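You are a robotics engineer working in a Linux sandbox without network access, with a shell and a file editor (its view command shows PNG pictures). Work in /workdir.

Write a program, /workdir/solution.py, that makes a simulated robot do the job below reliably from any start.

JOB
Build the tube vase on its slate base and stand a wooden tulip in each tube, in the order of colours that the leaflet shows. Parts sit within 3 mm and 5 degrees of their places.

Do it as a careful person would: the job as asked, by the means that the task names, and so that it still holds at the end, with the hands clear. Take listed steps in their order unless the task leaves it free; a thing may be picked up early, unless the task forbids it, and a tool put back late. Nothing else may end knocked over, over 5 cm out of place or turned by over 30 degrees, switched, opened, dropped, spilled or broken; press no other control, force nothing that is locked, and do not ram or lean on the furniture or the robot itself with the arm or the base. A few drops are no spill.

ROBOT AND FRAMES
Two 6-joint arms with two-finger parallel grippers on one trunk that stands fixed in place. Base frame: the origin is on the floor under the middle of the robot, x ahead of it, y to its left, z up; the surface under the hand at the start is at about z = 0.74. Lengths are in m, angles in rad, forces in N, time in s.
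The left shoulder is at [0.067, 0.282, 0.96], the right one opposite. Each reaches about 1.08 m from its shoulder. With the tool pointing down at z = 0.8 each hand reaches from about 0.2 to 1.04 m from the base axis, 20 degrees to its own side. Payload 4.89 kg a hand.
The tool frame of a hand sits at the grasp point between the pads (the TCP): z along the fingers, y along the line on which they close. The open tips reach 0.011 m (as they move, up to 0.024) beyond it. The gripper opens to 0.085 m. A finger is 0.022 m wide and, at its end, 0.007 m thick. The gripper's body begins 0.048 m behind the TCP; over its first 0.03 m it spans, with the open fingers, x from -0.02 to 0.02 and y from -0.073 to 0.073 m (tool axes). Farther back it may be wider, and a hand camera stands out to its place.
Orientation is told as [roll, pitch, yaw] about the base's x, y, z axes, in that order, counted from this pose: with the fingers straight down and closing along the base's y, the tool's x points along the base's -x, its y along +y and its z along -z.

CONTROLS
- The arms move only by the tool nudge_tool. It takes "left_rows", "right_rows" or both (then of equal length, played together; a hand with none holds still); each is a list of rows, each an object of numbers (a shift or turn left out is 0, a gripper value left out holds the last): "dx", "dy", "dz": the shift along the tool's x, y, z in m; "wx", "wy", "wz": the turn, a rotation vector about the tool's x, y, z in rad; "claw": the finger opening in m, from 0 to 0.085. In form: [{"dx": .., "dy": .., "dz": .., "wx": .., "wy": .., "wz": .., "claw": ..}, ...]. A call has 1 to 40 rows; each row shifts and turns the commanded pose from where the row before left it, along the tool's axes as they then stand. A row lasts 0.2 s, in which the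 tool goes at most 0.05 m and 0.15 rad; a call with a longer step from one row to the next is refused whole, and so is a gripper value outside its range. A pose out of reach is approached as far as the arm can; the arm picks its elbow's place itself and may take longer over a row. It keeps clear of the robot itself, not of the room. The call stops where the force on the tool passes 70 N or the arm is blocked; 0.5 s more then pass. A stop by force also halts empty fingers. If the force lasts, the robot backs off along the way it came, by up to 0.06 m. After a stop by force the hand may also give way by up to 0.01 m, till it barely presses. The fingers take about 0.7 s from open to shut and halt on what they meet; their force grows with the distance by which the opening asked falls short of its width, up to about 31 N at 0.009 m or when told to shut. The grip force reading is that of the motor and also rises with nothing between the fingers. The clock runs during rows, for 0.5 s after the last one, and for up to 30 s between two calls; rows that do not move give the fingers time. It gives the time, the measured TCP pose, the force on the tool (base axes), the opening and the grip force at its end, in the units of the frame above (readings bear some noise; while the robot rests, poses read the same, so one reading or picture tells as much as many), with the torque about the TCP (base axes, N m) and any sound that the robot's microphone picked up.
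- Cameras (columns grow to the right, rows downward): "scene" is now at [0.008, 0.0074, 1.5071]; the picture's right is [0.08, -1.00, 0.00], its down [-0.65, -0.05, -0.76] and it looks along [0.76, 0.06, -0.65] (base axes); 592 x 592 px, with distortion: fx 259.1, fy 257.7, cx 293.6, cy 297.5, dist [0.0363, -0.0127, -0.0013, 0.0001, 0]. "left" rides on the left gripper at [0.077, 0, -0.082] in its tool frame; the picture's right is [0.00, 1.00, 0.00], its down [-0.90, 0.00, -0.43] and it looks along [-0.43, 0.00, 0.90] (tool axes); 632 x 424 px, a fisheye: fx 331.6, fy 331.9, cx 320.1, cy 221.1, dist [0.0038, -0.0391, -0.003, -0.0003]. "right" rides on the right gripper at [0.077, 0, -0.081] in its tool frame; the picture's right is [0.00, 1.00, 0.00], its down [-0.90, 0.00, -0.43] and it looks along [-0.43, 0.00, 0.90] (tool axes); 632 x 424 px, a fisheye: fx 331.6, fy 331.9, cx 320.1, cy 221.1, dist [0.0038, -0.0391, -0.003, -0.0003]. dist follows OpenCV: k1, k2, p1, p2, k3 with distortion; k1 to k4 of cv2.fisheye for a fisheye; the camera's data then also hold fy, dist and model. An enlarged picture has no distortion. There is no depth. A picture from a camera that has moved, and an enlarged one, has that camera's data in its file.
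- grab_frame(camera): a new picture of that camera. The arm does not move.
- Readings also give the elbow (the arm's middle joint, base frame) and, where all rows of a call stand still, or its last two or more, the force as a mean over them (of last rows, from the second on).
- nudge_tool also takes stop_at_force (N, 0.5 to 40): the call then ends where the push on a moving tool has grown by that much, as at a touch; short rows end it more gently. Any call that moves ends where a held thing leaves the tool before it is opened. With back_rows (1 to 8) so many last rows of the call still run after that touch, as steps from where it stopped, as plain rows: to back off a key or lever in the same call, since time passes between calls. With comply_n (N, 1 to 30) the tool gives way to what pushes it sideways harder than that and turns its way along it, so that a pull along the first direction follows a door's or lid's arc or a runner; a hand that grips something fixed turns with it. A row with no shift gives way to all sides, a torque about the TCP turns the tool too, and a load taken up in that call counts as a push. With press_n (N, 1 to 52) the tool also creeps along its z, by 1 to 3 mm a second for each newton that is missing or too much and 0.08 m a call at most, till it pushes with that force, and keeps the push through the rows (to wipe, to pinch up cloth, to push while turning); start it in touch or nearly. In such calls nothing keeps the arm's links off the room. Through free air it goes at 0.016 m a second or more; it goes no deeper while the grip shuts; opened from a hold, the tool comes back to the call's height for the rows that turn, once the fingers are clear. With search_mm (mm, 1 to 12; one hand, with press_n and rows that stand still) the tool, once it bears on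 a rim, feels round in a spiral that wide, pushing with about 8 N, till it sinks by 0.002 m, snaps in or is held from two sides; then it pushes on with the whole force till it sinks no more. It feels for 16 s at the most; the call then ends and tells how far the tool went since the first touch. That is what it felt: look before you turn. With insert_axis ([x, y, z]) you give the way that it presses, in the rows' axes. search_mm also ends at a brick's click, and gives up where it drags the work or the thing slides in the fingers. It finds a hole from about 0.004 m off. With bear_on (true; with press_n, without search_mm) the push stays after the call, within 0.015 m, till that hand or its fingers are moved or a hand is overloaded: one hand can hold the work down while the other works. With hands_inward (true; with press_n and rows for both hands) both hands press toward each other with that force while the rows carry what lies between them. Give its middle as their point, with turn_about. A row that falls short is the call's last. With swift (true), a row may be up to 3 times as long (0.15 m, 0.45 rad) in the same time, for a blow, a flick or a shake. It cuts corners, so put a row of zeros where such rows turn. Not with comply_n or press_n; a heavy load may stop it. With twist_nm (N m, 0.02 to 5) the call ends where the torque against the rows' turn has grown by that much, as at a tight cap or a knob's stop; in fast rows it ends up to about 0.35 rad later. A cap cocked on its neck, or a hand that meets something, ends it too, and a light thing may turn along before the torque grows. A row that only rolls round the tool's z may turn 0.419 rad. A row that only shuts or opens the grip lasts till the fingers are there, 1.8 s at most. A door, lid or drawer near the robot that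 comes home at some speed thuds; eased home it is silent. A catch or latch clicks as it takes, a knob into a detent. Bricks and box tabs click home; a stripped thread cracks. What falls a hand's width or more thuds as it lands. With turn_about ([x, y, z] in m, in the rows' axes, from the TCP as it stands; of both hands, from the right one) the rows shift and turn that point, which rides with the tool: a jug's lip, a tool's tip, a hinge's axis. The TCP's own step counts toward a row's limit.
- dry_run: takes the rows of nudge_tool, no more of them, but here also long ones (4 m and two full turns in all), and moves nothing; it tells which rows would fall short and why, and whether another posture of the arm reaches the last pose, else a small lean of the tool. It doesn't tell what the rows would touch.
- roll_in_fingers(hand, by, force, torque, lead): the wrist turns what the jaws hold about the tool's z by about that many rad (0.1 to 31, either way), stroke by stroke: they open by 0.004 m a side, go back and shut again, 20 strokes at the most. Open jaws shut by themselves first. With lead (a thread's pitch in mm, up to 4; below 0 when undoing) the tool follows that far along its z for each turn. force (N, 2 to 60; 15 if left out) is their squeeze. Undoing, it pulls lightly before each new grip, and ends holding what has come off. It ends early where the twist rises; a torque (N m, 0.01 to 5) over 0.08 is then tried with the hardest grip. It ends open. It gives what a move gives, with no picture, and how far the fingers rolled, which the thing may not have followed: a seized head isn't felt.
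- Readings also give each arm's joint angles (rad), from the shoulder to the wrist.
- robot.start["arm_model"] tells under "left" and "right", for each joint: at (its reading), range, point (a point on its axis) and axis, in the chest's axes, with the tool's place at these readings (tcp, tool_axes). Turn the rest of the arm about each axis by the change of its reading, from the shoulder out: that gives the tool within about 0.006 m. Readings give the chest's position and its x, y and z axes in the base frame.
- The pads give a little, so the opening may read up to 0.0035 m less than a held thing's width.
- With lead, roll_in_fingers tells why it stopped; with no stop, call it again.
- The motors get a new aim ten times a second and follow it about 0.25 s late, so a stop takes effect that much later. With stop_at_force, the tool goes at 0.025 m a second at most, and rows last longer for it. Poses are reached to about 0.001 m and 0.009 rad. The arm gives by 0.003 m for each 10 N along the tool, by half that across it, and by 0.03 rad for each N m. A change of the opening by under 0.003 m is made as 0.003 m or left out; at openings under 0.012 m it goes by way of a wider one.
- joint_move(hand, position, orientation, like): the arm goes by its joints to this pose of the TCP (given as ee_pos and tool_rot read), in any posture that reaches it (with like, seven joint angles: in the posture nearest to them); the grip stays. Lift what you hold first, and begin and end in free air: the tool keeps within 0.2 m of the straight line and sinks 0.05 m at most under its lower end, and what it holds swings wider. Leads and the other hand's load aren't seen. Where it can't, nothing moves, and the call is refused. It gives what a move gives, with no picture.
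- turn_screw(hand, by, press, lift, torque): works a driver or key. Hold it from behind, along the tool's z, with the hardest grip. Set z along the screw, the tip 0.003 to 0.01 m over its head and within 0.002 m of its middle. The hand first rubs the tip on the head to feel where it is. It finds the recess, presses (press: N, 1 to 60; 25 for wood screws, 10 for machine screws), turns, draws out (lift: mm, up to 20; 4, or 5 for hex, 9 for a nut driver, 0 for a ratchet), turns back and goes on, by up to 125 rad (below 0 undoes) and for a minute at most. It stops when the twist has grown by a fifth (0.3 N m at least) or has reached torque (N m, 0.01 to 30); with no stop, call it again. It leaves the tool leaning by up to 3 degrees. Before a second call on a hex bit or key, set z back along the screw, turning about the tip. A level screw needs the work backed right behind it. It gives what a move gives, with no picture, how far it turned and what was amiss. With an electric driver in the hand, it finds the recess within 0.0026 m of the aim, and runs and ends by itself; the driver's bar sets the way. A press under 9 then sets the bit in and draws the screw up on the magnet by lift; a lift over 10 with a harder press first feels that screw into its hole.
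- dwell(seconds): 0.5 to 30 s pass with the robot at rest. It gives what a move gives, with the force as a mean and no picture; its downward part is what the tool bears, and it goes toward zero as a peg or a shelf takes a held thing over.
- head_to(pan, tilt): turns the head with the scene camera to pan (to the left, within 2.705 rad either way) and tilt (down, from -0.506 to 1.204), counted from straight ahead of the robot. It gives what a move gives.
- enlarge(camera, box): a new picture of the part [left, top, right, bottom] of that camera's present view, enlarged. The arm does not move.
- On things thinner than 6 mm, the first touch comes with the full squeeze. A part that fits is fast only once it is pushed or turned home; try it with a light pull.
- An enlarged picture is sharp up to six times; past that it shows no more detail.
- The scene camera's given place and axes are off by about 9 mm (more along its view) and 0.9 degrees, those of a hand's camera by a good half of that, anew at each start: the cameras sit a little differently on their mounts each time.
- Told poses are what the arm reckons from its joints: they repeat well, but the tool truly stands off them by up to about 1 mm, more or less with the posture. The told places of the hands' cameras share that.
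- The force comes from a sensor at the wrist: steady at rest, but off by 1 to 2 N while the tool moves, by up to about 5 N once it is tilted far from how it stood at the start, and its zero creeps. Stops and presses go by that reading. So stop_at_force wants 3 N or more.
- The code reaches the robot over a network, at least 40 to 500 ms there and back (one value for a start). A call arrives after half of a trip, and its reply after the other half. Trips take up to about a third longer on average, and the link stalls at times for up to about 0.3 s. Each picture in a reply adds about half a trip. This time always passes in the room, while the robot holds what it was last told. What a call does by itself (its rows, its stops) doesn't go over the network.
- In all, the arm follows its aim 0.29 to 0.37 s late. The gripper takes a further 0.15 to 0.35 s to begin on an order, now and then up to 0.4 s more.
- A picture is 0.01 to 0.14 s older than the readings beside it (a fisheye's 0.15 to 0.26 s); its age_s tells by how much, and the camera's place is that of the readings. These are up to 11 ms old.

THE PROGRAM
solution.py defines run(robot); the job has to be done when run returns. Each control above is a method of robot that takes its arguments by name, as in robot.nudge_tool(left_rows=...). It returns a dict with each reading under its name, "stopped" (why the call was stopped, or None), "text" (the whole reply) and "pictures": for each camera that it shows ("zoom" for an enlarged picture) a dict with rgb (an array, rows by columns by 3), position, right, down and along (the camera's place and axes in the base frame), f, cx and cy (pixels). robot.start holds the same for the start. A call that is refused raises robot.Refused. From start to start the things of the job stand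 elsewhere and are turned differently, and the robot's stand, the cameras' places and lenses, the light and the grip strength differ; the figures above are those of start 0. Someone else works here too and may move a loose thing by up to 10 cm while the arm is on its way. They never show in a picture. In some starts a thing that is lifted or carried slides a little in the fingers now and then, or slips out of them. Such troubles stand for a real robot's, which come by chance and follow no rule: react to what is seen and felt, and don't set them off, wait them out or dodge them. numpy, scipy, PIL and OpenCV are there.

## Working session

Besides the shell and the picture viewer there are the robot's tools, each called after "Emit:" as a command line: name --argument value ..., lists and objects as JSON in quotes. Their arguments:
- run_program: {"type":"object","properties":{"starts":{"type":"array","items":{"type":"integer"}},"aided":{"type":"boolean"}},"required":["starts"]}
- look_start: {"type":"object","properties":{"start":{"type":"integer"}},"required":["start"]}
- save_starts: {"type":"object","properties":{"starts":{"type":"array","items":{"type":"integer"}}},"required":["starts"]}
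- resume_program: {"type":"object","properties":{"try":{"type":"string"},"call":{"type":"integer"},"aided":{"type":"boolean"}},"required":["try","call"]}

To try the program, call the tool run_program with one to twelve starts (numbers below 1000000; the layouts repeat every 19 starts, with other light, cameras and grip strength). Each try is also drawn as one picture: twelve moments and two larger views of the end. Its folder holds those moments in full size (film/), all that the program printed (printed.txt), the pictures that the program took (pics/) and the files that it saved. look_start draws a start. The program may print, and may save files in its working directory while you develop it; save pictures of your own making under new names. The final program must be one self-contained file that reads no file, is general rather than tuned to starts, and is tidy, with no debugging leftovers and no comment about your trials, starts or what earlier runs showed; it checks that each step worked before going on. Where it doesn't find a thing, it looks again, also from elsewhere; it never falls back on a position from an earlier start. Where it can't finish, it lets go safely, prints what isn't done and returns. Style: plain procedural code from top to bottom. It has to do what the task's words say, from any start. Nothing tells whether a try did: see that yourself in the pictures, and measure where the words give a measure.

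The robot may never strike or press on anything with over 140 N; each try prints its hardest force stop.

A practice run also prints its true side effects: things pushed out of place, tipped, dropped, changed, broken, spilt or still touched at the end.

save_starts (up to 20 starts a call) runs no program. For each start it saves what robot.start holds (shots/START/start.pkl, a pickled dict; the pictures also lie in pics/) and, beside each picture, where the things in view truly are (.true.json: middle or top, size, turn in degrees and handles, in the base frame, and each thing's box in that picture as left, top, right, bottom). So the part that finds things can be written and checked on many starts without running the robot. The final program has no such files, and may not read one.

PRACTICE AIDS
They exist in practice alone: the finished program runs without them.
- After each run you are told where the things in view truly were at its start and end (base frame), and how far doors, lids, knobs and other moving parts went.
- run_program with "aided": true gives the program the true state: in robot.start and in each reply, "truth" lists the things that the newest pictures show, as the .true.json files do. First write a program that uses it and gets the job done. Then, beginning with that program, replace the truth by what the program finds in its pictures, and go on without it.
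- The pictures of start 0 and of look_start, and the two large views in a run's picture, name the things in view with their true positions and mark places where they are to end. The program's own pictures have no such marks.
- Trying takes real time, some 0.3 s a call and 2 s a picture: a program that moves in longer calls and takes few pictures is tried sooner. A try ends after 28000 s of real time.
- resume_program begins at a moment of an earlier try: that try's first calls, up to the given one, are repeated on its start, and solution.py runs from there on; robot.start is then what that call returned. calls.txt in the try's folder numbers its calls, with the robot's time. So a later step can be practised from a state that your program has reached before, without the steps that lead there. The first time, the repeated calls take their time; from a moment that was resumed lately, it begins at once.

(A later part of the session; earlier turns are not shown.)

```bash
cd /workdir/dev; python strip.py /tmp/final.py; sed -n 80,480p /tmp/final.py
```

```text
unused top: ['run']
find_tulips shadows {'centre'}
state keys ['aim', 'backdrop', 'colours', 'correction', 'far bound', 'held', 'keep over', 'knocked', 'last seen', 'left bound', 'lens', 'mount', 'near bound', 'off centre', 'places', 'readings', 'robot', 'shoulder', 'table', 'taken from', 'things', 'tried', 'wanted']
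2222 lines; longest 148

# ---------------------------------------------------------------------------------------------
# The parts of the kit
#
# "edges" holds points on a part's edges with their directions. "boxes" holds its bulk, each as
# middle, half sizes and the radius by which it is rounded in plan. A round part has a "profile"
# of (radius, z) pairs, because its outline depends on where it is seen from.
# ---------------------------------------------------------------------------------------------

HOLES = 0.048 * np.arange(2, -3, -1)        # along slate and rails, from left to right
SLOT = 0.134                                # from the middle to each slot
SLATE_HEIGHT, RAIL_HEIGHT, BLOCK_HEIGHT = 0.024, 0.012, 0.032
TENON, LOWER_STEP, UPPER_STEP, UPRIGHT_TOP = 0.013, 0.036, 0.096, 0.114
TUBE_RADIUS, BORE, TUBE_LENGTH, TUBE_FLOOR, SOCKET_DEPTH = 0.012, 0.01, 0.138, 0.003, 0.006
STEM_RADIUS, LEAF_FOOT, HEAD_RADIUS, HEAD_MIDDLE = 0.0035, 0.146, 0.0152, 0.224
HEAD = ((0.006, 0.2015), (0.0095, 0.204), (0.0122, 0.209), (0.0142, 0.216), (HEAD_RADIUS, HEAD_MIDDLE), (0.0145, 0.233), (0.013, 0.241))
DRAWN = 0.06                                # how far a tulip is drawn out of its tube to see how its stem hangs
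LEAFLET_LEAN, STRIP, DOT_PITCH = 0.5, (0.151, 0.064), 0.014


def line(start, end, spacing=0.003, trim=0.002):
    start, end = np.array(start, float), np.array(end, float)
    length = np.linalg.norm(end - start)
    along = np.linspace(trim, length - trim, max(2, int(length / spacing)))
    direction = np.tile((end - start) / length, (len(along), 1))
    return np.hstack([start + along[:, None] * direction, direction])


def ring(x, y, z, radius, count=24):
    cos, sin = np.cos(np.arange(count) * 2 * np.pi / count), np.sin(np.arange(count) * 2 * np.pi / count)
    return np.c_[x + radius * cos, y + radius * sin, np.full(count, z), -sin, cos, np.zeros(count)]


def oblong(x, y, z, width, length, spacing=0.003, trim=0.002):
    corners = [(x + a * width / 2, y + b * length / 2, z) for a, b in ((-1, -1), (1, -1), (1, 1), (-1, 1))]
    return np.vstack([line(corners[i - 1], corners[i], spacing, trim) for i in range(4)])


def plate_shape(width, length, height, marks):
    """A flat part, long along y, with its origin in the middle of its underside."""
    rims = [oblong(0, 0, z, width, length, 0.004, 0.004) for z in (0.0, height)]
    return {"edges": np.vstack(rims + marks), "height": height,
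            "boxes": np.array([[0, 0, height / 2, width / 2, length / 2, height / 2, 0]])}


def pierced_shape(width, length, height, slot_width):
    holes = [ring(0, y, height, 0.013) for y in HOLES]
    slots = [oblong(0, y, height, slot_width + 0.0015, 0.0135) for y in (-SLOT, SLOT)]
    return plate_shape(width, length, height, holes + slots)


def upright_shape():
    """The stepped board, wide along x, with its origin in the middle of its lowest shoulder."""
    edges, boxes = [], []
    for half, low, high, cut in ((0.019, -TENON, 0.0, 0.003), (0.029, 0.0, LOWER_STEP, 0.0),
                                 (0.019, LOWER_STEP, UPPER_STEP, 0.002), (0.010, UPPER_STEP, UPRIGHT_TOP, 0.003)):
        boxes.append([0, 0, (low + high) / 2, half, 0.006, (high - low) / 2, 0])
        bottom, top = (low + cut, high) if low < 0 else (low, high - cut)
        for x, y in itertools.product((-half, half), (-0.006, 0.006)):
            edges.append(line((x, y, bottom), (x, y, top), 0.002, 0.001))
    for inner, outer, z in ((0.0, 0.017, -TENON), (0.02, 0.029, 0.0), (0.02, 0.029, LOWER_STEP),
                            (0.011, 0.018, UPPER_STEP), (0.0, 0.0085, UPRIGHT_TOP)):
        half = 0.006 if 0 <= z <= LOWER_STEP else 0.005
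        for side in (-1, 1):
            edges.append(line((side * outer, -half, z), (side * outer, half, z), 0.0015, 0.001))
            edges += [line((side * inner, y, z), (side * outer, y, z), 0.0015, 0.001) for y in (-half, half)]
    return {"edges": np.vstack(edges), "boxes": np.array(boxes)}


def on_leaflet(right, up):
    """A place on the printed sheet, in the frame of the leaflet's foot."""
    return np.array([up * np.sin(LEAFLET_LEAN), -right, up * np.cos(LEAFLET_LEAN)])


def leaflet_shape():
    """The sheet's rim, the grid of its eight panels, and the strip that shows the vase from above."""
    ends = [((-0.21, up), (0.21, up)) for up in (0.0, 0.297)] + [((right, 0.0), (right, 0.297)) for right in (-0.21, 0.21)]
    ends += [((-0.2, up), (0.2, up)) for up in (0.139, 0.268)] + [((right, 0.008), (right, 0.268)) for right in (-0.1, 0.0, 0.1)]
    edges = [line(on_leaflet(*a), on_leaflet(*b), 0.008) for a, b in ends]
    strip = [on_leaflet(STRIP[0] + a * 0.0455, STRIP[1] + b * 0.013) for a, b in ((-1, -1), (1, -1), (1, 1), (-1, 1))]
    edges += [line(strip[i - 1], strip[i], 0.002) for i in range(4)]
    boxes = [[*on_leaflet(0, up) + (0.03, 0, 0), 0.042, 0.21, 0.019, 0] for up in np.arange(0.02, 0.29, 0.037)]
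    return {"edges": np.vstack(edges), "boxes": np.array(boxes), "clear": True}


BLOCK_HOLES = [(0.041, y) for y in HOLES]
BLOCK_SLOTS = [(-0.032, 0.06), (-0.032, -0.02)]

SHAPES = {
    "slate": pierced_shape(0.09, 0.312, SLATE_HEIGHT, 0.04),
    "wide rail": pierced_shape(0.056, 0.308, RAIL_HEIGHT, 0.038),
    "narrow rail": pierced_shape(0.042, 0.308, RAIL_HEIGHT, 0.02),
    "block": plate_shape(0.136, 0.24, BLOCK_HEIGHT, [ring(x, y, BLOCK_HEIGHT, 0.013) for x, y in BLOCK_HOLES]),
    "upright": upright_shape(),
    "leaflet": leaflet_shape(),
    "tube": {"edges": np.vstack([ring(0, 0, z, radius, 36) for radius, z in
                                 ((0.0113, 0.001), (BORE, TUBE_FLOOR), (BORE, TUBE_LENGTH), (TUBE_RADIUS, TUBE_LENGTH))]),
             "profile": [((TUBE_RADIUS, 0.003), (TUBE_RADIUS, TUBE_LENGTH), 0.005), ((BORE, 0.005), (BORE, TUBE_LENGTH), 0.012)],
             "boxes": np.array([[0, 0, TUBE_LENGTH / 2, 0, 0, TUBE_LENGTH / 2, TUBE_RADIUS]]), "clear": True},
    "tulip": {"edges": ring(0, 0, 0.0005, STEM_RADIUS - 0.0003, 16),
              "profile": [((STEM_RADIUS, 0.002), (STEM_RADIUS, 0.2), 0.004), *((low, high, 0.0012) for low, high in zip(HEAD, HEAD[1:]))],
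              "boxes": np.array([[0, 0, 0.1, 0, 0, 0.1, STEM_RADIUS], [0, 0, 0.225, 0, 0, 0.024, 0.016]])},
    "stem": {"edges": np.zeros((0, 6)), "profile": [((0.004, TUBE_LENGTH - DRAWN + 0.007), (0.004, 0.196), 0.001)],
             "boxes": np.array([[0, 0, 0.14, 0, 0, 0.056, 0.004]])},
    "rest": {"boxes": np.array([[0, 0, 0.004, 0.112, 0.127, 0.004, 0], [-0.076, 0, 0.016, 0.005, 0.127, 0.016, 0],
                                [0.098, 0, 0.011, 0.005, 0.127, 0.011, 0]])},
}


# ---------------------------------------------------------------------------------------------
# Pictures
# ---------------------------------------------------------------------------------------------

def told_pose(picture):
    pose = shift(*picture["position"])
    u, _, v = np.linalg.svd(np.array([picture["right"], picture["down"], picture["along"]]).T)
    pose[:3, :3] = u @ v
    return pose


def camera_pose(picture):
    """Where the camera truly was: its told pose, corrected for how it sits on its mount."""
    return picture["told"] @ state["correction"][picture["camera"]]


def to_pixels(picture, points):
    local = apply(inverse(camera_pose(picture)), points)
    return local[..., :2] / np.maximum(local[..., 2:], 1e-3) * picture["f"] + (picture["cx"], picture["cy"])


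def in_view(picture, pixels, border=3):
    return ((pixels > border) & (pixels < np.array(picture["rgb"].shape[1::-1]) - 1 - border)).all(axis=-1)


def sample(image, pixels):
    """The image's values at any array of pixel places; zero outside it."""
    flat = pixels.reshape(-1, 2).astype(np.float32)
    grid = np.pad(flat, ((0, -len(flat) % 1024), (0, 0))).reshape(-1, 1024, 2)
    values = cv2.remap(image, grid, None, cv2.INTER_LINEAR).reshape(-1, *image.shape[2:])
    return values[:len(flat)].reshape(pixels.shape[:-1] + image.shape[2:])


def photograph(camera, points):
    """An enlarged picture that takes in these points."""
    lens = state["lens"][camera]
    pose = told_pose(lens) if camera == "scene" else tool_pose(camera) @ state["mount"][camera]
    local = apply(inverse(pose @ state["correction"][camera]), points)
    radius = np.hypot(local[:, 0], local[:, 1]) + 1e-9
    off_axis = np.arctan2(radius, local[:, 2])
    spread = np.tan(np.minimum(off_axis, 1.2)) if camera == "scene" else off_axis
    pixels = local[:, :2] * (spread / radius)[:, None] * lens["f"] + (lens["cx"], lens["cy"])
    size = np.array(lens["rgb"].shape[1::-1])
    low = np.clip(pixels.min(axis=0), 0, size - 40)
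    high = np.clip(pixels.max(axis=0), low + 40, size)
    picture = state["robot"].enlarge(camera=camera, box=[int(v) for v in (*low, *high)])["pictures"]["zoom"]
    picture.update(camera=camera, told=told_pose(picture), cover=covering_boxes(camera))
    picture["image"] = cv2.GaussianBlur(picture["rgb"].astype(np.float32), (0, 0), 0.7)
    return picture


def around(middle, radius):
    """Six points at this distance round a place."""
    return np.asarray(middle) + radius * np.vstack([np.eye(3), -np.eye(3)])


def corners_of(kind, pose, margin=0.0):
    boxes = SHAPES[kind]["boxes"]
    halves = boxes[:, 3:6] + boxes[:, 6:] * (1, 1, 0) + margin
    signs = np.array(list(itertools.product((-1, 1), repeat=3)))
    return apply(pose, (boxes[:, None, :3] + halves[:, None] * signs).reshape(-1, 3))


def placed_boxes(kind, pose):
    """A thing's bulk as a list of (pose, half sizes, rounding)."""
    return [(pose @ shift(*box[:3]), box[3:6], box[6]) for box in SHAPES[kind]["boxes"]]


def covering_boxes(camera, hands=HANDS):
    """The grippers and arms as they now stand, for what they hide from this camera."""
    boxes = []
    for hand in hands:
        tool, gap = tool_pose(hand), finger_gap(hand)
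        tips = finger_reach(gap)
        for side in (-1, 1):
            boxes.append((tool @ shift(0, side * (gap / 2 + 0.004), tips - 0.019), np.array([0.012, 0.0055, 0.021]), 0))
            boxes.append((tool @ shift(0, side * (gap / 2 + 0.016), tips - 0.05), np.array([0.015, 0.018, 0.016]), 0))
        boxes.append((tool @ shift(z=-0.075), np.array([0.02, 0.045 + gap / 3, 0.026]), 0))
        if hand != camera:
            boxes.append((tool @ shift(z=-0.16), np.array([0.0, 0.0, 0.075]), 0.05))
            boxes.append((tool @ shift(0.07, 0, -0.097), np.array([0.035, 0.018, 0.022]), 0))
            boxes += [(shift(*ball[:3]), np.full(3, 0.048), 0) for ball in arm_balls(hand, tool[None])[0][0]]
    return boxes


def hidden(eye, points, boxes):
    """Which of the points lie behind one of the boxes, seen from the eye."""
    result = np.zeros(len(points), bool)
    for pose, half, rounding in boxes:
        back = inverse(pose)
        half = half + np.array([0.7, 0.7, 0.0]) * rounding - 0.0004
        start = apply(back, eye)
        rays = apply(back, points) - start + 1e-9
        first, second = (-half - start) / rays, (half - start) / rays
        enter, leave = np.minimum(first, second).max(axis=1), np.maximum(first, second).min(axis=1)
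        result |= (enter < leave) & (enter < 1) & (leave > 0)
    return result


def edges_facing(kind, eye):
    """The edge points of a shape that can be seen from an eye in its own frame."""
    shape = SHAPES[kind]
    edges = shape["edges"]
    for (*ends, spacing), side in itertools.product(shape.get("profile", ()), (-1, 1)):
        (radius, z), (widening, rise) = ends[0], np.subtract(ends[1], ends[0])
        grazing = (radius + (eye[2] - z) * widening / rise) / np.hypot(eye[0], eye[1])
        if abs(grazing) < 1:
            bearing = np.arctan2(eye[1], eye[0]) + side * np.arccos(grazing)
            flank = [(radius * np.cos(bearing), radius * np.sin(bearing), z) for radius, z in ends]
            edges = np.vstack([edges, line(*flank, spacing, 0.0006)])
    if "profile" in shape or shape.get("clear"):
        return edges
    return edges[~hidden(eye, edges[:, :3], placed_boxes(kind, np.eye(4)))]


def visible_edges(picture, kind, pose, cover=()):
    """Points and directions, in the base frame, of a thing's edges that this picture should show."""
    eye = camera_pose(picture)[:3, 3]
    edges = edges_facing(kind, apply(inverse(pose), eye))
    points, directions = apply(pose, edges[:, :3]), edges[:, 3:] @ pose[:3, :3].T
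    keep = in_view(picture, to_pixels(picture, points)) & ~hidden(eye, points, picture["cover"] + list(cover))
    return points[keep], directions[keep]


# ---------------------------------------------------------------------------------------------
# Matching a shape to pictures
# ---------------------------------------------------------------------------------------------

def edge_field(image, blur, weight=1.0):
    """The direction of the edges as (cos, sin) of twice their angle; faint edges count almost as strong ones."""
    lifted = np.sqrt(image + 6.0)
    dx = cv2.Sobel(lifted, cv2.CV_32F, 1, 0) / 8
    dy = cv2.Sobel(lifted, cv2.CV_32F, 0, 1) / 8
    xx, yy, xy = (dx * dx).sum(axis=2), (dy * dy).sum(axis=2), (dx * dy).sum(axis=2)
    strength = xx + yy
    field = np.dstack([yy - xx, -2 * xy]) * (weight / (strength + max(0.004, 6 * np.median(strength))))[..., None]
    return cv2.GaussianBlur(field, (0, 0), blur) - cv2.GaussianBlur(field, (0, 0), 2.5 * blur + 2)


def agreement(picture, points, directions, moves, tolerance):
    """For each move of these edge points, and for each point, how well it then lies on an edge of the picture."""
    distance = np.median(apply(inverse(camera_pose(picture)), points)[:, 2])
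    blur = round(max(0.8, tolerance * picture["f"] / distance) * 2) / 2
    if ("field", blur) not in picture:
        picture["field", blur] = edge_field(picture["image"], blur, picture.get("weight", 1.0))
    to_camera = (inverse(camera_pose(picture)) @ moves).astype(np.float32)
    axes = to_camera[:, :3, :3].transpose(0, 2, 1)
    local, along = points.astype(np.float32) @ axes + to_camera[:, None, :3, 3], directions.astype(np.float32) @ axes
    flat = local[..., :2] / np.maximum(local[..., 2:], 1e-3)
    x, y = np.moveaxis(along[..., :2] - flat * along[..., 2:], -1, 0)
    field = sample(picture["field", blur], flat * picture["f"] + (picture["cx"], picture["cy"]))
    return (field[..., 0] * (x * x - y * y) + field[..., 1] * 2 * x * y) / (x * x + y * y + 1e-9)


def greenness(image):
    red, green, blue = np.moveaxis(image + 8, -1, 0)
    return np.clip(np.log(green / np.maximum(red, blue)) / 0.25, 0, 1)


def stem_tints(picture, guess, poses, cover, spacing):
    """For each of many poses of a tulip near a guess, how green the picture is along what it shows of the stem."""
    heights = np.arange(0.003, HEAD[0][1], spacing)[:, None]
    stem = guess[:3, 3] + heights * guess[:3, 2]
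    shown = in_view(picture, to_pixels(picture, stem)) & ~hidden(camera_pose(picture)[:3, 3], stem, picture["cover"] + list(cover))
    if "green" not in picture:
        picture["green"] = greenness(picture["image"])
    if not shown.any():
        return np.zeros((len(poses), 0))
    return sample(picture["green"], to_pixels(picture, poses[:, None, :3, 3] + heights[shown] * poses[:, None, :3, 2]))


def likeness(picture, kind, guess, poses, tolerance, cover=()):
    """For each of many poses near a guess, how well the shape's edges lie on the picture's, and a tulip's stem on green."""
    points, directions = visible_edges(picture, kind, guess, cover)
    if len(points) < 20:
        return np.zeros(len(poses))
    some, scores = slice(None, None, 1 + len(points) // 220), []
    for batch in np.array_split(poses, 1 + len(poses) // 2000):
        scores.append(agreement(picture, points[some], directions[some], batch @ inverse(guess), tolerance).mean(axis=1))
        if kind in ("tulip", "stem"):
            tints = stem_tints(picture, guess, batch, cover, 0.008)
            scores[-1] += 0.2 * (tints - 0.5).sum(axis=1) / max(8, tints.shape[1])
    return np.concatenate(scores)


def poses_round(kind, pose, pivot, ranges, tolerance):
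    """A grid of poses round `pose`; `ranges` gives its reach along and about the pivot's axes."""
    lever = np.linalg.norm(corners_of(kind, inverse(pivot) @ pose), axis=1).max()
    steps = 1.6 * tolerance * np.array([1, 1, 1, 1 / lever, 1 / lever, 1 / lever])
    axes = [np.arange(-int(r / s), int(r / s) + 1) * s for r, s in zip(ranges, steps)]
    twists = np.stack(np.meshgrid(*axes, indexing="ij"), axis=-1).reshape(-1, 6)
    moves = np.tile(np.eye(4), (len(twists), 1, 1))
    moves[:, :3, 3], moves[:, :3, :3] = twists[:, :3], Rotation.from_rotvec(twists[:, 3:]).as_matrix()
    return pivot @ moves @ inverse(pivot) @ pose


def search(pictures, kind, pose, pivot, ranges, tolerance, cover=()):
    """The pose of such a grid that suits the pictures best."""
    poses = poses_round(kind, pose, pivot, ranges, tolerance)
    return poses[np.argmax(sum(likeness(picture, kind, pose, poses, tolerance, cover) for picture in pictures))]


def edge_offsets(picture, kind, pose, reach, cover):
    """For each visible edge point: the point, the way across the edge, and how far the pictured edge lies that way."""
    points, directions = visible_edges(picture, kind, pose, cover)
    if len(points) < 10:
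        return np.zeros((0, 3)), np.zeros((0, 3)), np.zeros(0), np.zeros(0)
    camera = camera_pose(picture)
    local, along = apply(inverse(camera), points), directions @ camera[:3, :3]
    flat = local[:, :2] / local[:, 2:]
    tangent = unit(along[:, :2] - flat * along[:, 2:])
    normal = tangent[:, ::-1] * (-1, 1)
    pixel_size = local[:, 2] / picture["f"]
    span = max(1.5, reach / np.median(pixel_size))
    across = np.arange(-np.ceil(span) - 1.5, np.ceil(span) + 1.6, 0.5)
    places = (flat * picture["f"] + (picture["cx"], picture["cy"]))[:, None] + across[:, None] * normal[:, None]
    profile = np.sqrt(sum(sample(picture["image"], places + o * tangent[:, None]) for o in (-2, -1, 0, 1, 2)) / 5 + 6)
    slope = np.linalg.norm(profile[:, 2:] - profile[:, :-2], axis=2)
    before, here, after, across = slope[:, :-2], slope[:, 1:-1], slope[:, 2:], across[2:-2]
    merit = here * (here >= before) * (here > after) * np.exp(-0.5 * (across / span) ** 2)
    best = np.arange(len(points)), merit.argmax(axis=1)
    found = across[best[1]] + 0.25 * (before - after)[best] / np.minimum((before - 2 * here + after)[best], -1e-6)
    trust = (merit[best] > 0) * here[best] ** 2 / (here[best] ** 2 + 0.1 ** 2)
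    ways = unit(np.c_[normal, -(normal * flat).sum(axis=1)])
    offsets = np.where(trust > 0, found, 0) * pixel_size * np.hypot(ways[:, 0], ways[:, 1])
    return points, ways @ camera[:3, :3].T, offsets, trust


def refine(pictures, kind, pose, pivot, slack, cover=(), reaches=(0.003, 0.002, 0.0013, 0.001, 0.001)):
    """Fits the pose to the edges; `slack` is how far it may stray along and about the pivot's axes.

    Gives the pose, the share of the edges that it explains, and the fit's information matrix.
    """
    back, total = inverse(pivot), np.zeros(6)
    stiffness = np.diag(1 / np.maximum(slack, 1e-6) ** 2)
    share, information = 0.0, np.zeros((6, 6))
    for reach in reaches:
        parts = [edge_offsets(picture, kind, pose, reach, cover) for picture in pictures]
        points, ways, offsets, trust = (np.concatenate(part) for part in zip(*parts))
        if len(points) < 20:
            return pose, 0.0, information
        ways = ways @ pivot[:3, :3]
        jacobian = np.hstack([ways, np.cross(apply(back, points), ways)])
        change = np.zeros(6)
        for scale in (reach / 2, reach / 3, reach / 3):
            weights = trust / (1 + ((offsets - jacobian @ change) / scale) ** 2) / 0.001 ** 2
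            information = jacobian.T @ (jacobian * weights[:, None])
            change = np.linalg.solve(information + stiffness, jacobian.T @ (weights * offsets) - stiffness @ total)
        total += change
        pose = pivot @ step_of(change) @ back @ pose
        share = np.mean(trust * (np.abs(offsets - jacobian @ change) < 0.0006))
    return pose, share, information


def top_view(picture, middle, height, radius, cell):
    """The level plane at this height, as seen from above, with x along the rows and y along the columns."""
    offsets = np.arange(-int(radius / cell), int(radius / cell) + 1) * cell
    x, y = np.meshgrid(middle[0] + offsets, middle[1] + offsets, indexing="ij")
    points = np.dstack([x, y, np.full_like(x, height)])
    pixels = to_pixels(picture, points)
    fineness = cell * picture["f"] / np.linalg.norm(camera_pose(picture)[:3, 3] - (*middle[:2], height))
    image = cv2.GaussianBlur(picture["image"], (0, 0), max(0.3, 0.35 * fineness))
    return sample(image, pixels), in_view(picture, pixels), points


def scan(picture, kind, middle, radius, yaws, skip=()):
    """The likeliest pose of a flat part within `radius` of a place, at one of these yaws, but not on the `skip` boxes."""
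    shape, cell = SHAPES[kind], 0.002
    edges = shape["edges"][np.abs(shape["edges"][:, 2] - shape["height"]) < 1e-6]
    image, inside, points = top_view(picture, middle, state["table"] + shape["height"], radius + 0.17, cell)
    field = edge_field(np.where(inside[..., None], image, picture["image"].mean(axis=(0, 1))), 0.9)
    eye = camera_pose(picture)[:3, 3]
    free = ~hidden(eye, 2 * points.reshape(-1, 3) - eye, skip).reshape(inside.shape)
    field *= cv2.erode((inside & free).astype(np.float32), np.ones((5, 5)))[..., None]
    size = (cv2.getOptimalDFTSize(len(field)),) * 2
    spectra = [np.fft.rfft2(field[..., k], size) for k in range(2)]
    near = np.linalg.norm(points[..., :2] - middle[:2], axis=2) < radius
    best = (-1.0, None)
    for yaw in yaws:
        spin = turn(z=yaw)
        cells = tuple(np.round(apply(spin, edges[:, :3])[:, :2] / cell).astype(int).T)
        along = edges[:, 3:] @ spin[:3, :3].T
        total = 0
        for spectrum, values in zip(spectra, (along[:, 1] ** 2 - along[:, 0] ** 2, 2 * along[:, 0] * along[:, 1])):
            pattern = np.zeros(size, np.float32)
            np.add.at(pattern, cells, values / len(edges))
            total = total + spectrum * np.conj(np.fft.rfft2(pattern))
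        scores = np.fft.irfft2(total, size)[:len(field), :len(field)] * near
        at = np.unravel_index(scores.argmax(), scores.shape)
        if scores[at] > best[0]:
            best = (scores[at], shift(*points[at][:2], state["table"]) @ spin)
    return best[1]
```

```bash
sed -n 480,900p /tmp/final.py
```

```text
    return best[1]


# ---------------------------------------------------------------------------------------------
# The arms: reach and clearance
# ---------------------------------------------------------------------------------------------

UPPER_ARM, FOREARM, WRIST_LINK, TOOL_LENGTH = 0.425, 0.392, 0.1, 0.242
UPPER_ARM_OFFSET, WRIST_OFFSET = 0.15, 0.1333       # inward from the plane of the forearm
MAX_SPAN = 0.807        # from the shoulder to the forearm's end, with the elbow still a little bent


def tool_pose(hand):
    pose = shift(*state["readings"][hand + "_ee_pos"])
    pose[:3, :3] = Rotation.from_euler("xyz", state["readings"][hand + "_tool_rot"]).as_matrix()
    return pose @ DOWN


def finger_gap(hand):
    return state["readings"][hand + "_finger_gap"]


def finger_reach(gap):
    """How far the tips stand out beyond the tool's point; they swing forward as they close."""
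    return np.sqrt(0.0575 ** 2 - (gap / 2 - 0.0057) ** 2) - 0.033


def pinch_of(hand):
    """The middle of where the pads bear on a part, in the tool's frame."""
    return shift(z=finger_reach(finger_gap(hand)) - 0.01)


def gripper_balls(gap):
    """The gripper and its camera as balls (x, y, z, radius) in the tool's frame, with some room added."""
    half, tips = gap / 2, finger_reach(gap)
    balls = [(0, 0, z, 0.048) for z in (-0.105, -0.14, -0.175, -0.21)] + [(0.083, 0, -0.093, 0.033), (0.055, 0, -0.11, 0.024)]
    for x, y in itertools.product((-1, 1), repeat=2):
        balls += [(x * 0.007, y * (half + 0.004), tips - z, 0.0048) for z in (0.004, 0.012, 0.02, 0.028, 0.035)]
        balls += [(x * 0.005, y * (half + 0.011), tips - 0.04, 0.014), (x * 0.005, y * (half + 0.021), tips - 0.054, 0.015),
                  (x * 0.008, y * (half / 2 + 0.008), -0.06, 0.016), (x * 0.005, y * (0.05 + half / 4), -0.066, 0.019),
                  (x * 0.005, y * (0.046 + half / 4), -0.088, 0.021)]
    return np.array(balls)


def part_balls(kind):
    """A part's bulk as balls in its own frame."""
    balls = []
    for *middle, a, b, c, rounding in SHAPES[kind]["boxes"]:
        half = np.array([a + rounding, b + rounding, c])
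        radius = half.min()
        axes = [np.linspace(radius - h, h - radius, 1 + int(np.ceil((h - radius) / 0.011 - 1e-6))) for h in half]
        balls += [(*(np.array(middle) + at), radius + 0.001) for at in itertools.product(*axes)]
    return np.array(balls)


def arm_balls(hand, poses):
    """For each tool pose, the arm as balls, and the strain of that posture: 0 is easy, 1 is at a limit."""
    shoulder, fingers = state["shoulder"][hand], poses[:, :3, 2]
    wrist = poses[:, :3, 3] - TOOL_LENGTH * fingers
    x, y, _ = (wrist - shoulder).T
    pan = np.arctan2(y, x) + SIDE[hand] * np.arcsin(np.minimum(1, WRIST_OFFSET / np.hypot(x, y)))
    across = np.c_[-np.sin(pan), np.cos(pan), np.zeros(len(pan))]
    link = unit(np.cross(fingers, across))
    bend = wrist - WRIST_LINK * link
    end = bend + SIDE[hand] * WRIST_OFFSET * across
    span = np.linalg.norm(end - shoulder, axis=1, keepdims=True)
    toward = (end - shoulder) / span
    part = np.minimum((span ** 2 + UPPER_ARM ** 2 - FOREARM ** 2) / (2 * span), UPPER_ARM)
    elbow = shoulder + part * toward + np.sqrt(UPPER_ARM ** 2 - part ** 2) * np.cross(toward, across)
    roll = np.arccos(np.clip(-(poses[:, :3, 0] * link).sum(axis=1), -1, 1))
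    strain = np.max([(span[:, 0] - 0.76) / (MAX_SPAN - 0.76), (0.36 - span[:, 0]) / 0.08, (roll - 2.0) / 0.7,
                     (np.abs((fingers * across).sum(axis=1)) - 0.7) / 0.2, (-link[:, 2] - 0.6) / 0.25, np.zeros(len(pan))], axis=0)
    centres = [wrist, wrist - 0.015 * fingers, (wrist + bend) / 2, bend - 0.015 * link, (bend + end) / 2, end + SIDE[hand] * 0.008 * across]
    centres += [end + k * (elbow - end) for k in (0.15, 0.3, 0.45, 0.6, 0.8, 1.0)]
    centres += [elbow + k * (shoulder - elbow) - SIDE[hand] * UPPER_ARM_OFFSET * across for k in (0.0, 0.2, 0.4)]
    return np.concatenate([np.stack(centres, axis=1), np.full((len(pan), len(centres), 1), 0.062)], axis=2), strain


def obstacles(ignore=(), arm=None, later=()):
    """The room, the things on the table and perhaps an arm (as it is, and with its tool at `later` poses), as boxes."""
    table = state["table"] + state["keep over"]
    boxes = [(shift(1.1, -0.5, table - 0.2), np.array([0.65, 1.5, 0.2]), 0),
             (shift(0.5, state["left bound"] + 0.2, 1.0), np.array([1.5, 0.2, 1.0]), 0), *state["backdrop"]]
    for name, thing in state["things"].items():
        if name not in ignore and thing["pose"] is not None:
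            sway = 0.005 if thing["kind"] == "tulip" and name in state["places"] else 0.0
            boxes += [(pose, half, rounding + sway * rounding / 0.016) for pose, half, rounding in placed_boxes(thing["kind"], thing["pose"])]
    for tool in [tool_pose(arm), *later] if arm else ():
        boxes += [(tool @ shift(0.015, 0, -0.1), np.array([0.115, 0.1, 0.15]), 0)]
        boxes += [(shift(*ball[:3]), np.array([0, 0, 0.08]), 0.085) for ball in arm_balls(arm, tool[None])[0][0]]
    return [np.array(column) for column in zip(*boxes)]


def gaps_to(centres, radii, boxes):
    """The gaps between balls and boxes, with the boxes along the first axis."""
    poses, halves, roundings = boxes
    outside = np.maximum(np.abs((centres.reshape(-1, 3) - poses[:, None, :3, 3]) @ poses[:, :3, :3]) - halves[:, None], 0)
    level = np.maximum(np.hypot(outside[..., 0], outside[..., 1]) - roundings[:, None], 0)
    return np.hypot(level, outside[..., 2]).reshape(len(poses), *centres.shape[:-1]) - radii


def crowding(hand, poses, balls, boxes, room=0.015):
    """A cost for passing through these tool poses: infinite if one is out of reach or touches something."""
    poses = np.asarray(poses)
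    arm, strain = arm_balls(hand, poses)
    if strain.max() > 1:
        return np.inf
    carried = balls[:, :3] @ poses[:, :3, :3].transpose(0, 2, 1) + poses[:, None, :3, 3]
    cost = strain.max() ** 2
    for centres, radii, space in ((carried, balls[:, 3], room), (arm[..., :3], arm[0, :, 3], 0.03)):
        middles = centres.mean(axis=1)
        spread = (np.linalg.norm(centres - middles[:, None], axis=2) + radii).max()
        near = gaps_to(middles, spread, boxes).min(axis=1) < space
        gaps = gaps_to(centres, radii, [column[near] for column in boxes]).min(axis=2)
        if (gaps < 0).any():
            return np.inf
        tight = np.maximum(0, 1 - gaps / space) ** 2
        cost += (tight.max(axis=1) + tight.mean(axis=1)).sum() / 2
    return cost


# ---------------------------------------------------------------------------------------------
# The arms: moves
# ---------------------------------------------------------------------------------------------

def lean_and_spin(pose):
    fingers = pose[:3, 2]
    lean = unit(np.array([fingers[1], -fingers[0], 0.0])) * np.arccos(np.clip(-fingers[2], -1, 1))
    return lean, yaw_of(turn(*-lean) @ pose @ DOWN)


def between(start, goal, shares):
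    """Poses along the straight way; the spin never goes round by the back, where the wrist has its stop."""
    shares = np.asarray(shares, float)[:, None]
    (lean_0, spin_0), (lean_1, spin_1) = lean_and_spin(start), lean_and_spin(goal)
    leans = Rotation.from_rotvec(lean_0 + shares * (lean_1 - lean_0))
    spins = Rotation.from_rotvec((spin_0 + shares * (spin_1 - spin_0)) * np.array([0, 0, 1]))
    poses = np.tile(np.eye(4), (len(shares), 1, 1))
    poses[:, :3, :3] = (leans * spins).as_matrix() @ DOWN[:3, :3]
    poses[:, :3, 3] = start[:3, 3] + shares * (goal[:3, 3] - start[:3, 3])
    return poses


def angle_between(start, goal):
    (lean_0, spin_0), (lean_1, spin_1) = lean_and_spin(start), lean_and_spin(goal)
    lean, spin = np.linalg.norm(lean_1 - lean_0), abs(spin_1 - spin_0)
    return np.sqrt(lean ** 2 + spin ** 2 + 1.5 * lean * spin)


def way_through(stops, spacing=0.015):
    """Closely spaced poses on the way through these stops."""
    counts = [2 + int(max(apart(a, b), 0.15 * angle_between(a, b)) / spacing) for a, b in zip(stops, stops[1:])]
    return np.concatenate([between(a, b, np.linspace(0, 1, n)) for a, b, n in zip(stops, stops[1:], counts)])


def play(hand, poses, rest=1, gap=None, **options):
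    """Sends the tool through these poses, a row for each. Gives True if no stop ended the move."""
    rows = []
    for before, after in zip([state["aim"][hand], *poses], poses):
        rows.append(dict(zip(("dx", "dy", "dz", "wx", "wy", "wz"), map(float, twist_of(inverse(before) @ after)))))
    rows += [{"dx": 0.0} for _ in range(rest)]
    if gap is not None:
        rows[0]["claw"] = float(gap)
    for first in range(0, len(rows), 40):
        state["readings"] = state["robot"].nudge_tool(**{hand + "_rows": rows[first:first + 40]}, **options)
        if state["readings"]["stopped"]:
            state["aim"][hand] = tool_pose(hand)
            return False
    if len(poses):
        state["aim"][hand] = poses[-1]
    return True


def miss_of(hand, goal):
    miss = twist_of(inverse(goal) @ tool_pose(hand))
    return np.linalg.norm(miss[:3]), np.linalg.norm(miss[3:])


def move(hand, stops, gap=None, pace=1.0):
    """Moves through free air by straight lines, easing in and out of each stop. After a knock it only creeps."""
    poses = []
    for start, goal in zip([state["aim"][hand], *stops], stops):
        count = 1 + int(1.6 * max(apart(start, goal) / 0.048, angle_between(start, goal) / 0.14) / pace)
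        times = np.arange(1, count + 1) / count
        poses += list(between(start, goal, times - 0.6 * np.sin(2 * np.pi * times) / (2 * np.pi)))
    if not play(hand, poses, gap=gap, **({"stop_at_force": 12} if state["knocked"] else {})):
        state["knocked"] |= any(word in state["readings"]["stopped"] for word in ("force", "block"))
        raise Trouble(f"the {hand} hand was stopped: {state['readings']['stopped']}")
    distance, angle = miss_of(hand, stops[-1])
    if distance > 0.003 or angle > 0.02:
        state["aim"][hand] = tool_pose(hand)
    if distance > 0.015 or angle > 0.08:
        raise Trouble(f"the {hand} hand fell short of where it was sent")


def settle(hand, goal):
    """Moves a short way, and works off what the readings show to be left."""
    for attempt in range(4):
        move(hand, [goal], pace=0.6)
        distance, angle = miss_of(hand, goal)
        if distance < 0.0004 and angle < 0.003:
            return
        if attempt < 3:
            state["aim"][hand] = tool_pose(hand)


def feel(hand, poses, force):
    """Creeps through these poses, and stops where it is pushed back by this force. Gives True if it got through."""
    return play(hand, poses, rest=0, stop_at_force=force)


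def set_fingers(hand, gap):
    play(hand, [], rest=3, gap=gap)


def carried_balls(hand, gap=None):
    """The gripper's balls together with those of what it holds, which may have slid down in the fingers."""
    balls = gripper_balls(max(finger_gap(hand), gap or 0.0))
    if state["held"][hand]:
        name, hold = state["held"][hand]
        load = part_balls(state["things"][name]["kind"])
        balls = np.vstack([balls, *(np.c_[apply(hold @ shift(z=slide), load[:, :3]), load[:, 3]] for slide in (0.0, -0.02))])
    return balls


def route(hand, goal, gap=None):
    """The stops of the best free way to the goal: straight, or up, over and down. None if there is none."""
    start, balls, boxes = state["aim"][hand], carried_balls(hand, gap), obstacles(arm=OTHER[hand])
    ways = [[goal]]
    top = max(start[2, 3], goal[2, 3])
    for rise, pull_start, pull_goal in itertools.product((0.0, 0.04, 0.09, 0.15, 0.21), (0.0, 0.06, 0.14), (0.0, 0.06, 0.14)):
        vias = []
        for pose, pull in ((start, pull_start), (goal, pull_goal)):
            inward = pull * unit(state["shoulder"][hand][:2] - pose[:2, 3])
            vias.append(shift(*inward, top + rise - pose[2, 3]) @ pose)
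        ways.append([via for via, end in zip(vias, (start, goal)) if apart(via, end) > 0.001] + [goal])
    best, least = None, np.inf
    lengths = [sum(apart(a, b) + 0.03 for a, b in zip([start, *way], way)) for way in ways]
    for index in np.argsort(lengths):
        if 2 * lengths[index] >= least:
            break
        poses = way_through([start, *ways[index]], 0.02)
        away = np.linalg.norm(poses[:, :3, 3] - start[:3, 3], axis=1) > 0.012
        away[-1] = True
        cost = 2 * lengths[index] + crowding(hand, poses[away], balls, boxes, room=0.03)
        if cost < least:
            best, least = ways[index], cost
    return best


def travel(hand, goal, gap=None):
    stops = route(hand, goal, gap)
    if stops is None:
        raise Trouble(f"the {hand} hand has no free way to {np.round(goal[:3, 3], 3)}")
    move(hand, stops, gap, 0.8 if state["held"][hand] else 1.0)


def lookout(hand):
    """The pose in which a hand overlooks the table and hides none of it from the scene camera."""
    place, heading, lean = {"left": ((0.38, -0.13, 0.5), -0.3, 0.3), "right": ((0.36, -0.08, 0.36), 0.7, 0.55)}[hand]
    return shift(*np.add((*state["shoulder"][hand][:2], state["table"]), place)) @ leaning(heading, lean, heading)


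def park(hand):
    """Takes the hand back to its lookout, after the other hand if that is in the way."""
    if apart(lookout(hand), state["aim"][hand]) > 0.01:
        for mover in (hand,) if route(hand, lookout(hand), 0.085) else (OTHER[hand], hand):
            travel(mover, lookout(mover), None if state["held"][mover] else 0.085)


def looking(hand, target, distance, axes, aside=0.0):
    """The tool's pose, with these axes, in which the hand's camera sees a place from this far, ahead or aside."""
    seen = state["mount"][hand][:3, 3] + distance * unit(np.array([-0.2, aside, 1.0]))
    return shift(*target - axes[:3, :3] @ seen) @ axes


def view(hand, target, distance, heading=0.0, lean=0.0, spin=0.0):
    """Brings the hand's camera to look at a place, leaning further outward where the reach asks for it."""
    outward = unit(np.asarray(target[:2]) - state["shoulder"][hand][:2])
    for extra, farther in itertools.product((0.0, 0.15, 0.3, 0.45, 0.6, 0.8), (0.0, 0.05)):
        x, y = lean * np.array([np.cos(heading), np.sin(heading)]) + extra * outward
        pose = looking(hand, target, distance + farther, leaning(np.arctan2(y, x), np.hypot(x, y), spin))
        if crowding(hand, [pose], gripper_balls(0.085), obstacles(arm=OTHER[hand])) < 0.9:
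            stops = route(hand, pose, 0.085)
            if stops is not None:
                move(hand, stops, 0.085)
                return True
    return False


# ---------------------------------------------------------------------------------------------
# Finding the flat parts and calibrating the cameras on them
# ---------------------------------------------------------------------------------------------

FLAT = ("wide rail", "narrow rail", "slate", "block")


def pose_of(name):
    return state["things"][name]["pose"]


def kind_of(name):
    return state["things"][name]["kind"]


def note(name, kind, pose):
    state["things"][name] = {"kind": kind, "pose": pose}


def lose(name, kind, pose):
    """Notes that a thing has to be sought, and where it was last."""
    note(name, kind, None)
    state["last seen"][name] = pose


def boxes_of(names):
    return [box for name in names if pose_of(name) is not None
            for box in placed_boxes(kind_of(name), pose_of(name))]


def all_but(*names):
    """The boxes of all other things that one cannot see through."""
    return boxes_of(name for name, thing in state["things"].items()
                    if name not in names and not SHAPES[thing["kind"]].get("clear") and thing["kind"] != "rest")


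def begin(robot):
    start = robot.start
    state.clear()
    state.update({"robot": robot, "readings": start, "table": 0.74, "things": {}, "keep over": 0.16, "far bound": 0.0,
                  "held": {hand: None for hand in HANDS}, "backdrop": [], "places": {}, "last seen": {},
                  "taken from": {}, "tried": [], "knocked": False, "colours": {}, "off centre": {}, "lens": dict(start["pictures"]),
                  "correction": {camera: np.eye(4) for camera in CAMERAS}})
    state["aim"] = {hand: tool_pose(hand) for hand in HANDS}
    state["mount"] = {hand: inverse(tool_pose(hand)) @ told_pose(start["pictures"][hand]) for hand in HANDS}
    state["shoulder"] = {hand: np.add(start["chest position"], start["arm_model"][hand]["point"][0]) for hand in HANDS}
    arm = arm_balls("left", tool_pose("left")[None])[0][0]
    state["left bound"] = max(state["shoulder"]["left"][1] + 0.13, (arm[:, 1] + arm[:, 3]).max() + 0.01)


def turn_head(pan, tilt):
    state["robot"].head_to(pan=pan, tilt=tilt)
    state["lens"]["scene"] = state["robot"].grab_frame(camera="scene")["pictures"]["scene"]


def fit_alone(picture, kind, guess, cover):
    """Fits a flat part to one picture whose camera is not calibrated yet, and so may be nearer or farther."""
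    toward = unit(camera_pose(picture)[:3, 3] - guess[:3, 3])
    trials = [shift(*step * toward) @ guess for step in np.arange(-0.032, 0.033, 0.008)]
    trials = [search([picture], kind, trial, trial, (0.008, 0.008, 0, 0, 0, 0.035), 0.0015, cover) for trial in trials]
    pose = trials[np.argmax(likeness(picture, kind, guess, np.array(trials), 0.0015, cover))]
    return refine([picture], kind, pose, pose, np.array([0.02, 0.02, 0.02, 0.015, 0.02, 0.1]), cover)


def find_flat_parts():
    """A first, rough look for the slate, the rails and the block, by the scene camera and else by a hand's."""
    looks = [("scene", 0.0, 0.45), ("scene", -0.2, 0.35), ("scene", 0.15, 0.35), ("right", -0.15, 0.35), ("left", 0.1, 0.35)]
    for camera, aside, width in looks:
        place = np.array([0.75, aside - 0.05, state["table"]])
        if camera != "scene":
            view(camera, place, 0.45, lean=0.3)
        picture = photograph(camera, patch(place, width * 0.7, width, 0.0))
        if camera != "scene":
            park(camera)
        while missing := [kind for kind in FLAT if kind not in state["things"]]:
            poses = [scan(picture, kind, place, 0.42, np.radians(np.arange(-90, 270 if kind == "block" else 90, 2)), all_but()) for kind in missing]
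            shares = [fit_alone(picture, kind, pose, all_but())[1] for kind, pose in zip(missing, poses)]
            best = np.argmax(shares)
            if shares[best] < 0.42:
                break
            note(missing[best], missing[best], poses[best])
        else:
            return
    raise Impasse("not found: " + ", ".join(missing))


def sightings_in(picture, rough):
    """The flat parts as this one picture shows them: name, pose before the camera, and weights for its error."""
    found = []
    for name in FLAT:
        pose = pose_of(name)
        if in_view(picture, to_pixels(picture, corners_of(name, pose))).mean() < 0.7:
            continue
        if rough:
            guess = scan(picture, name, pose[:3, 3], 0.07, yaw_of(pose) + np.radians(np.arange(-6, 7, 2)))
            pose, share, information = fit_alone(picture, name, guess, ())
        else:
            pose, share, information = refine([picture], name, pose, pose, np.array([3, 3, 3, 2, 4, 10]) / 1000, all_but(name))
        if share > 0.45:
            error = inverse(information + np.eye(6)) + np.diag([0.0004] * 3 + [0.0015] * 3) ** 2
            found.append((picture, name, inverse(camera_pose(picture)) @ pose, np.linalg.cholesky(inverse(error)).T))
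    return found


def calibrate(sightings):
    """Solves for how each camera sits on its mount, for the table's height and for the flat parts' poses."""
    cameras = list(state["correction"])

    def unpack(values):
        corrections = {camera: step_of(values[6 * i:6 * i + 6]) for i, camera in enumerate(cameras)}
        poses = {name: shift(x, y, values[18]) @ turn(z=yaw) for name, (x, y, yaw) in zip(FLAT, values[19:].reshape(-1, 3))}
        return corrections, poses

    def misfits(values):
        corrections, poses = unpack(values)
        errors = [weights @ twist_of(inverse(picture["told"] @ corrections[picture["camera"]] @ seen) @ poses[name])
                  for picture, name, seen, weights in sightings]
        usual = np.r_[[0.015] * 3, [0.025] * 3, ([0.008] * 3 + [0.015] * 3) * 2]
        return np.r_[np.ravel(errors), values[:18] / usual, (values[18] - 0.74) / 0.002]

    values = np.concatenate([twist_of(state["correction"][camera]) for camera in cameras] + [[state["table"]]]
                            + [[*pose_of(name)[:2, 3], yaw_of(pose_of(name))] for name in FLAT])
    for loss in ("soft_l1", "cauchy"):
        values = least_squares(misfits, values, loss=loss, f_scale=2.0, x_scale=0.001).x
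    state["correction"], poses = unpack(values)
    state["table"] = values[18]
    for name in FLAT:
        note(name, name, poses[name])
    return np.abs(misfits(values)[:6 * len(sightings)]).reshape(-1, 6).max(axis=1) < 6
```

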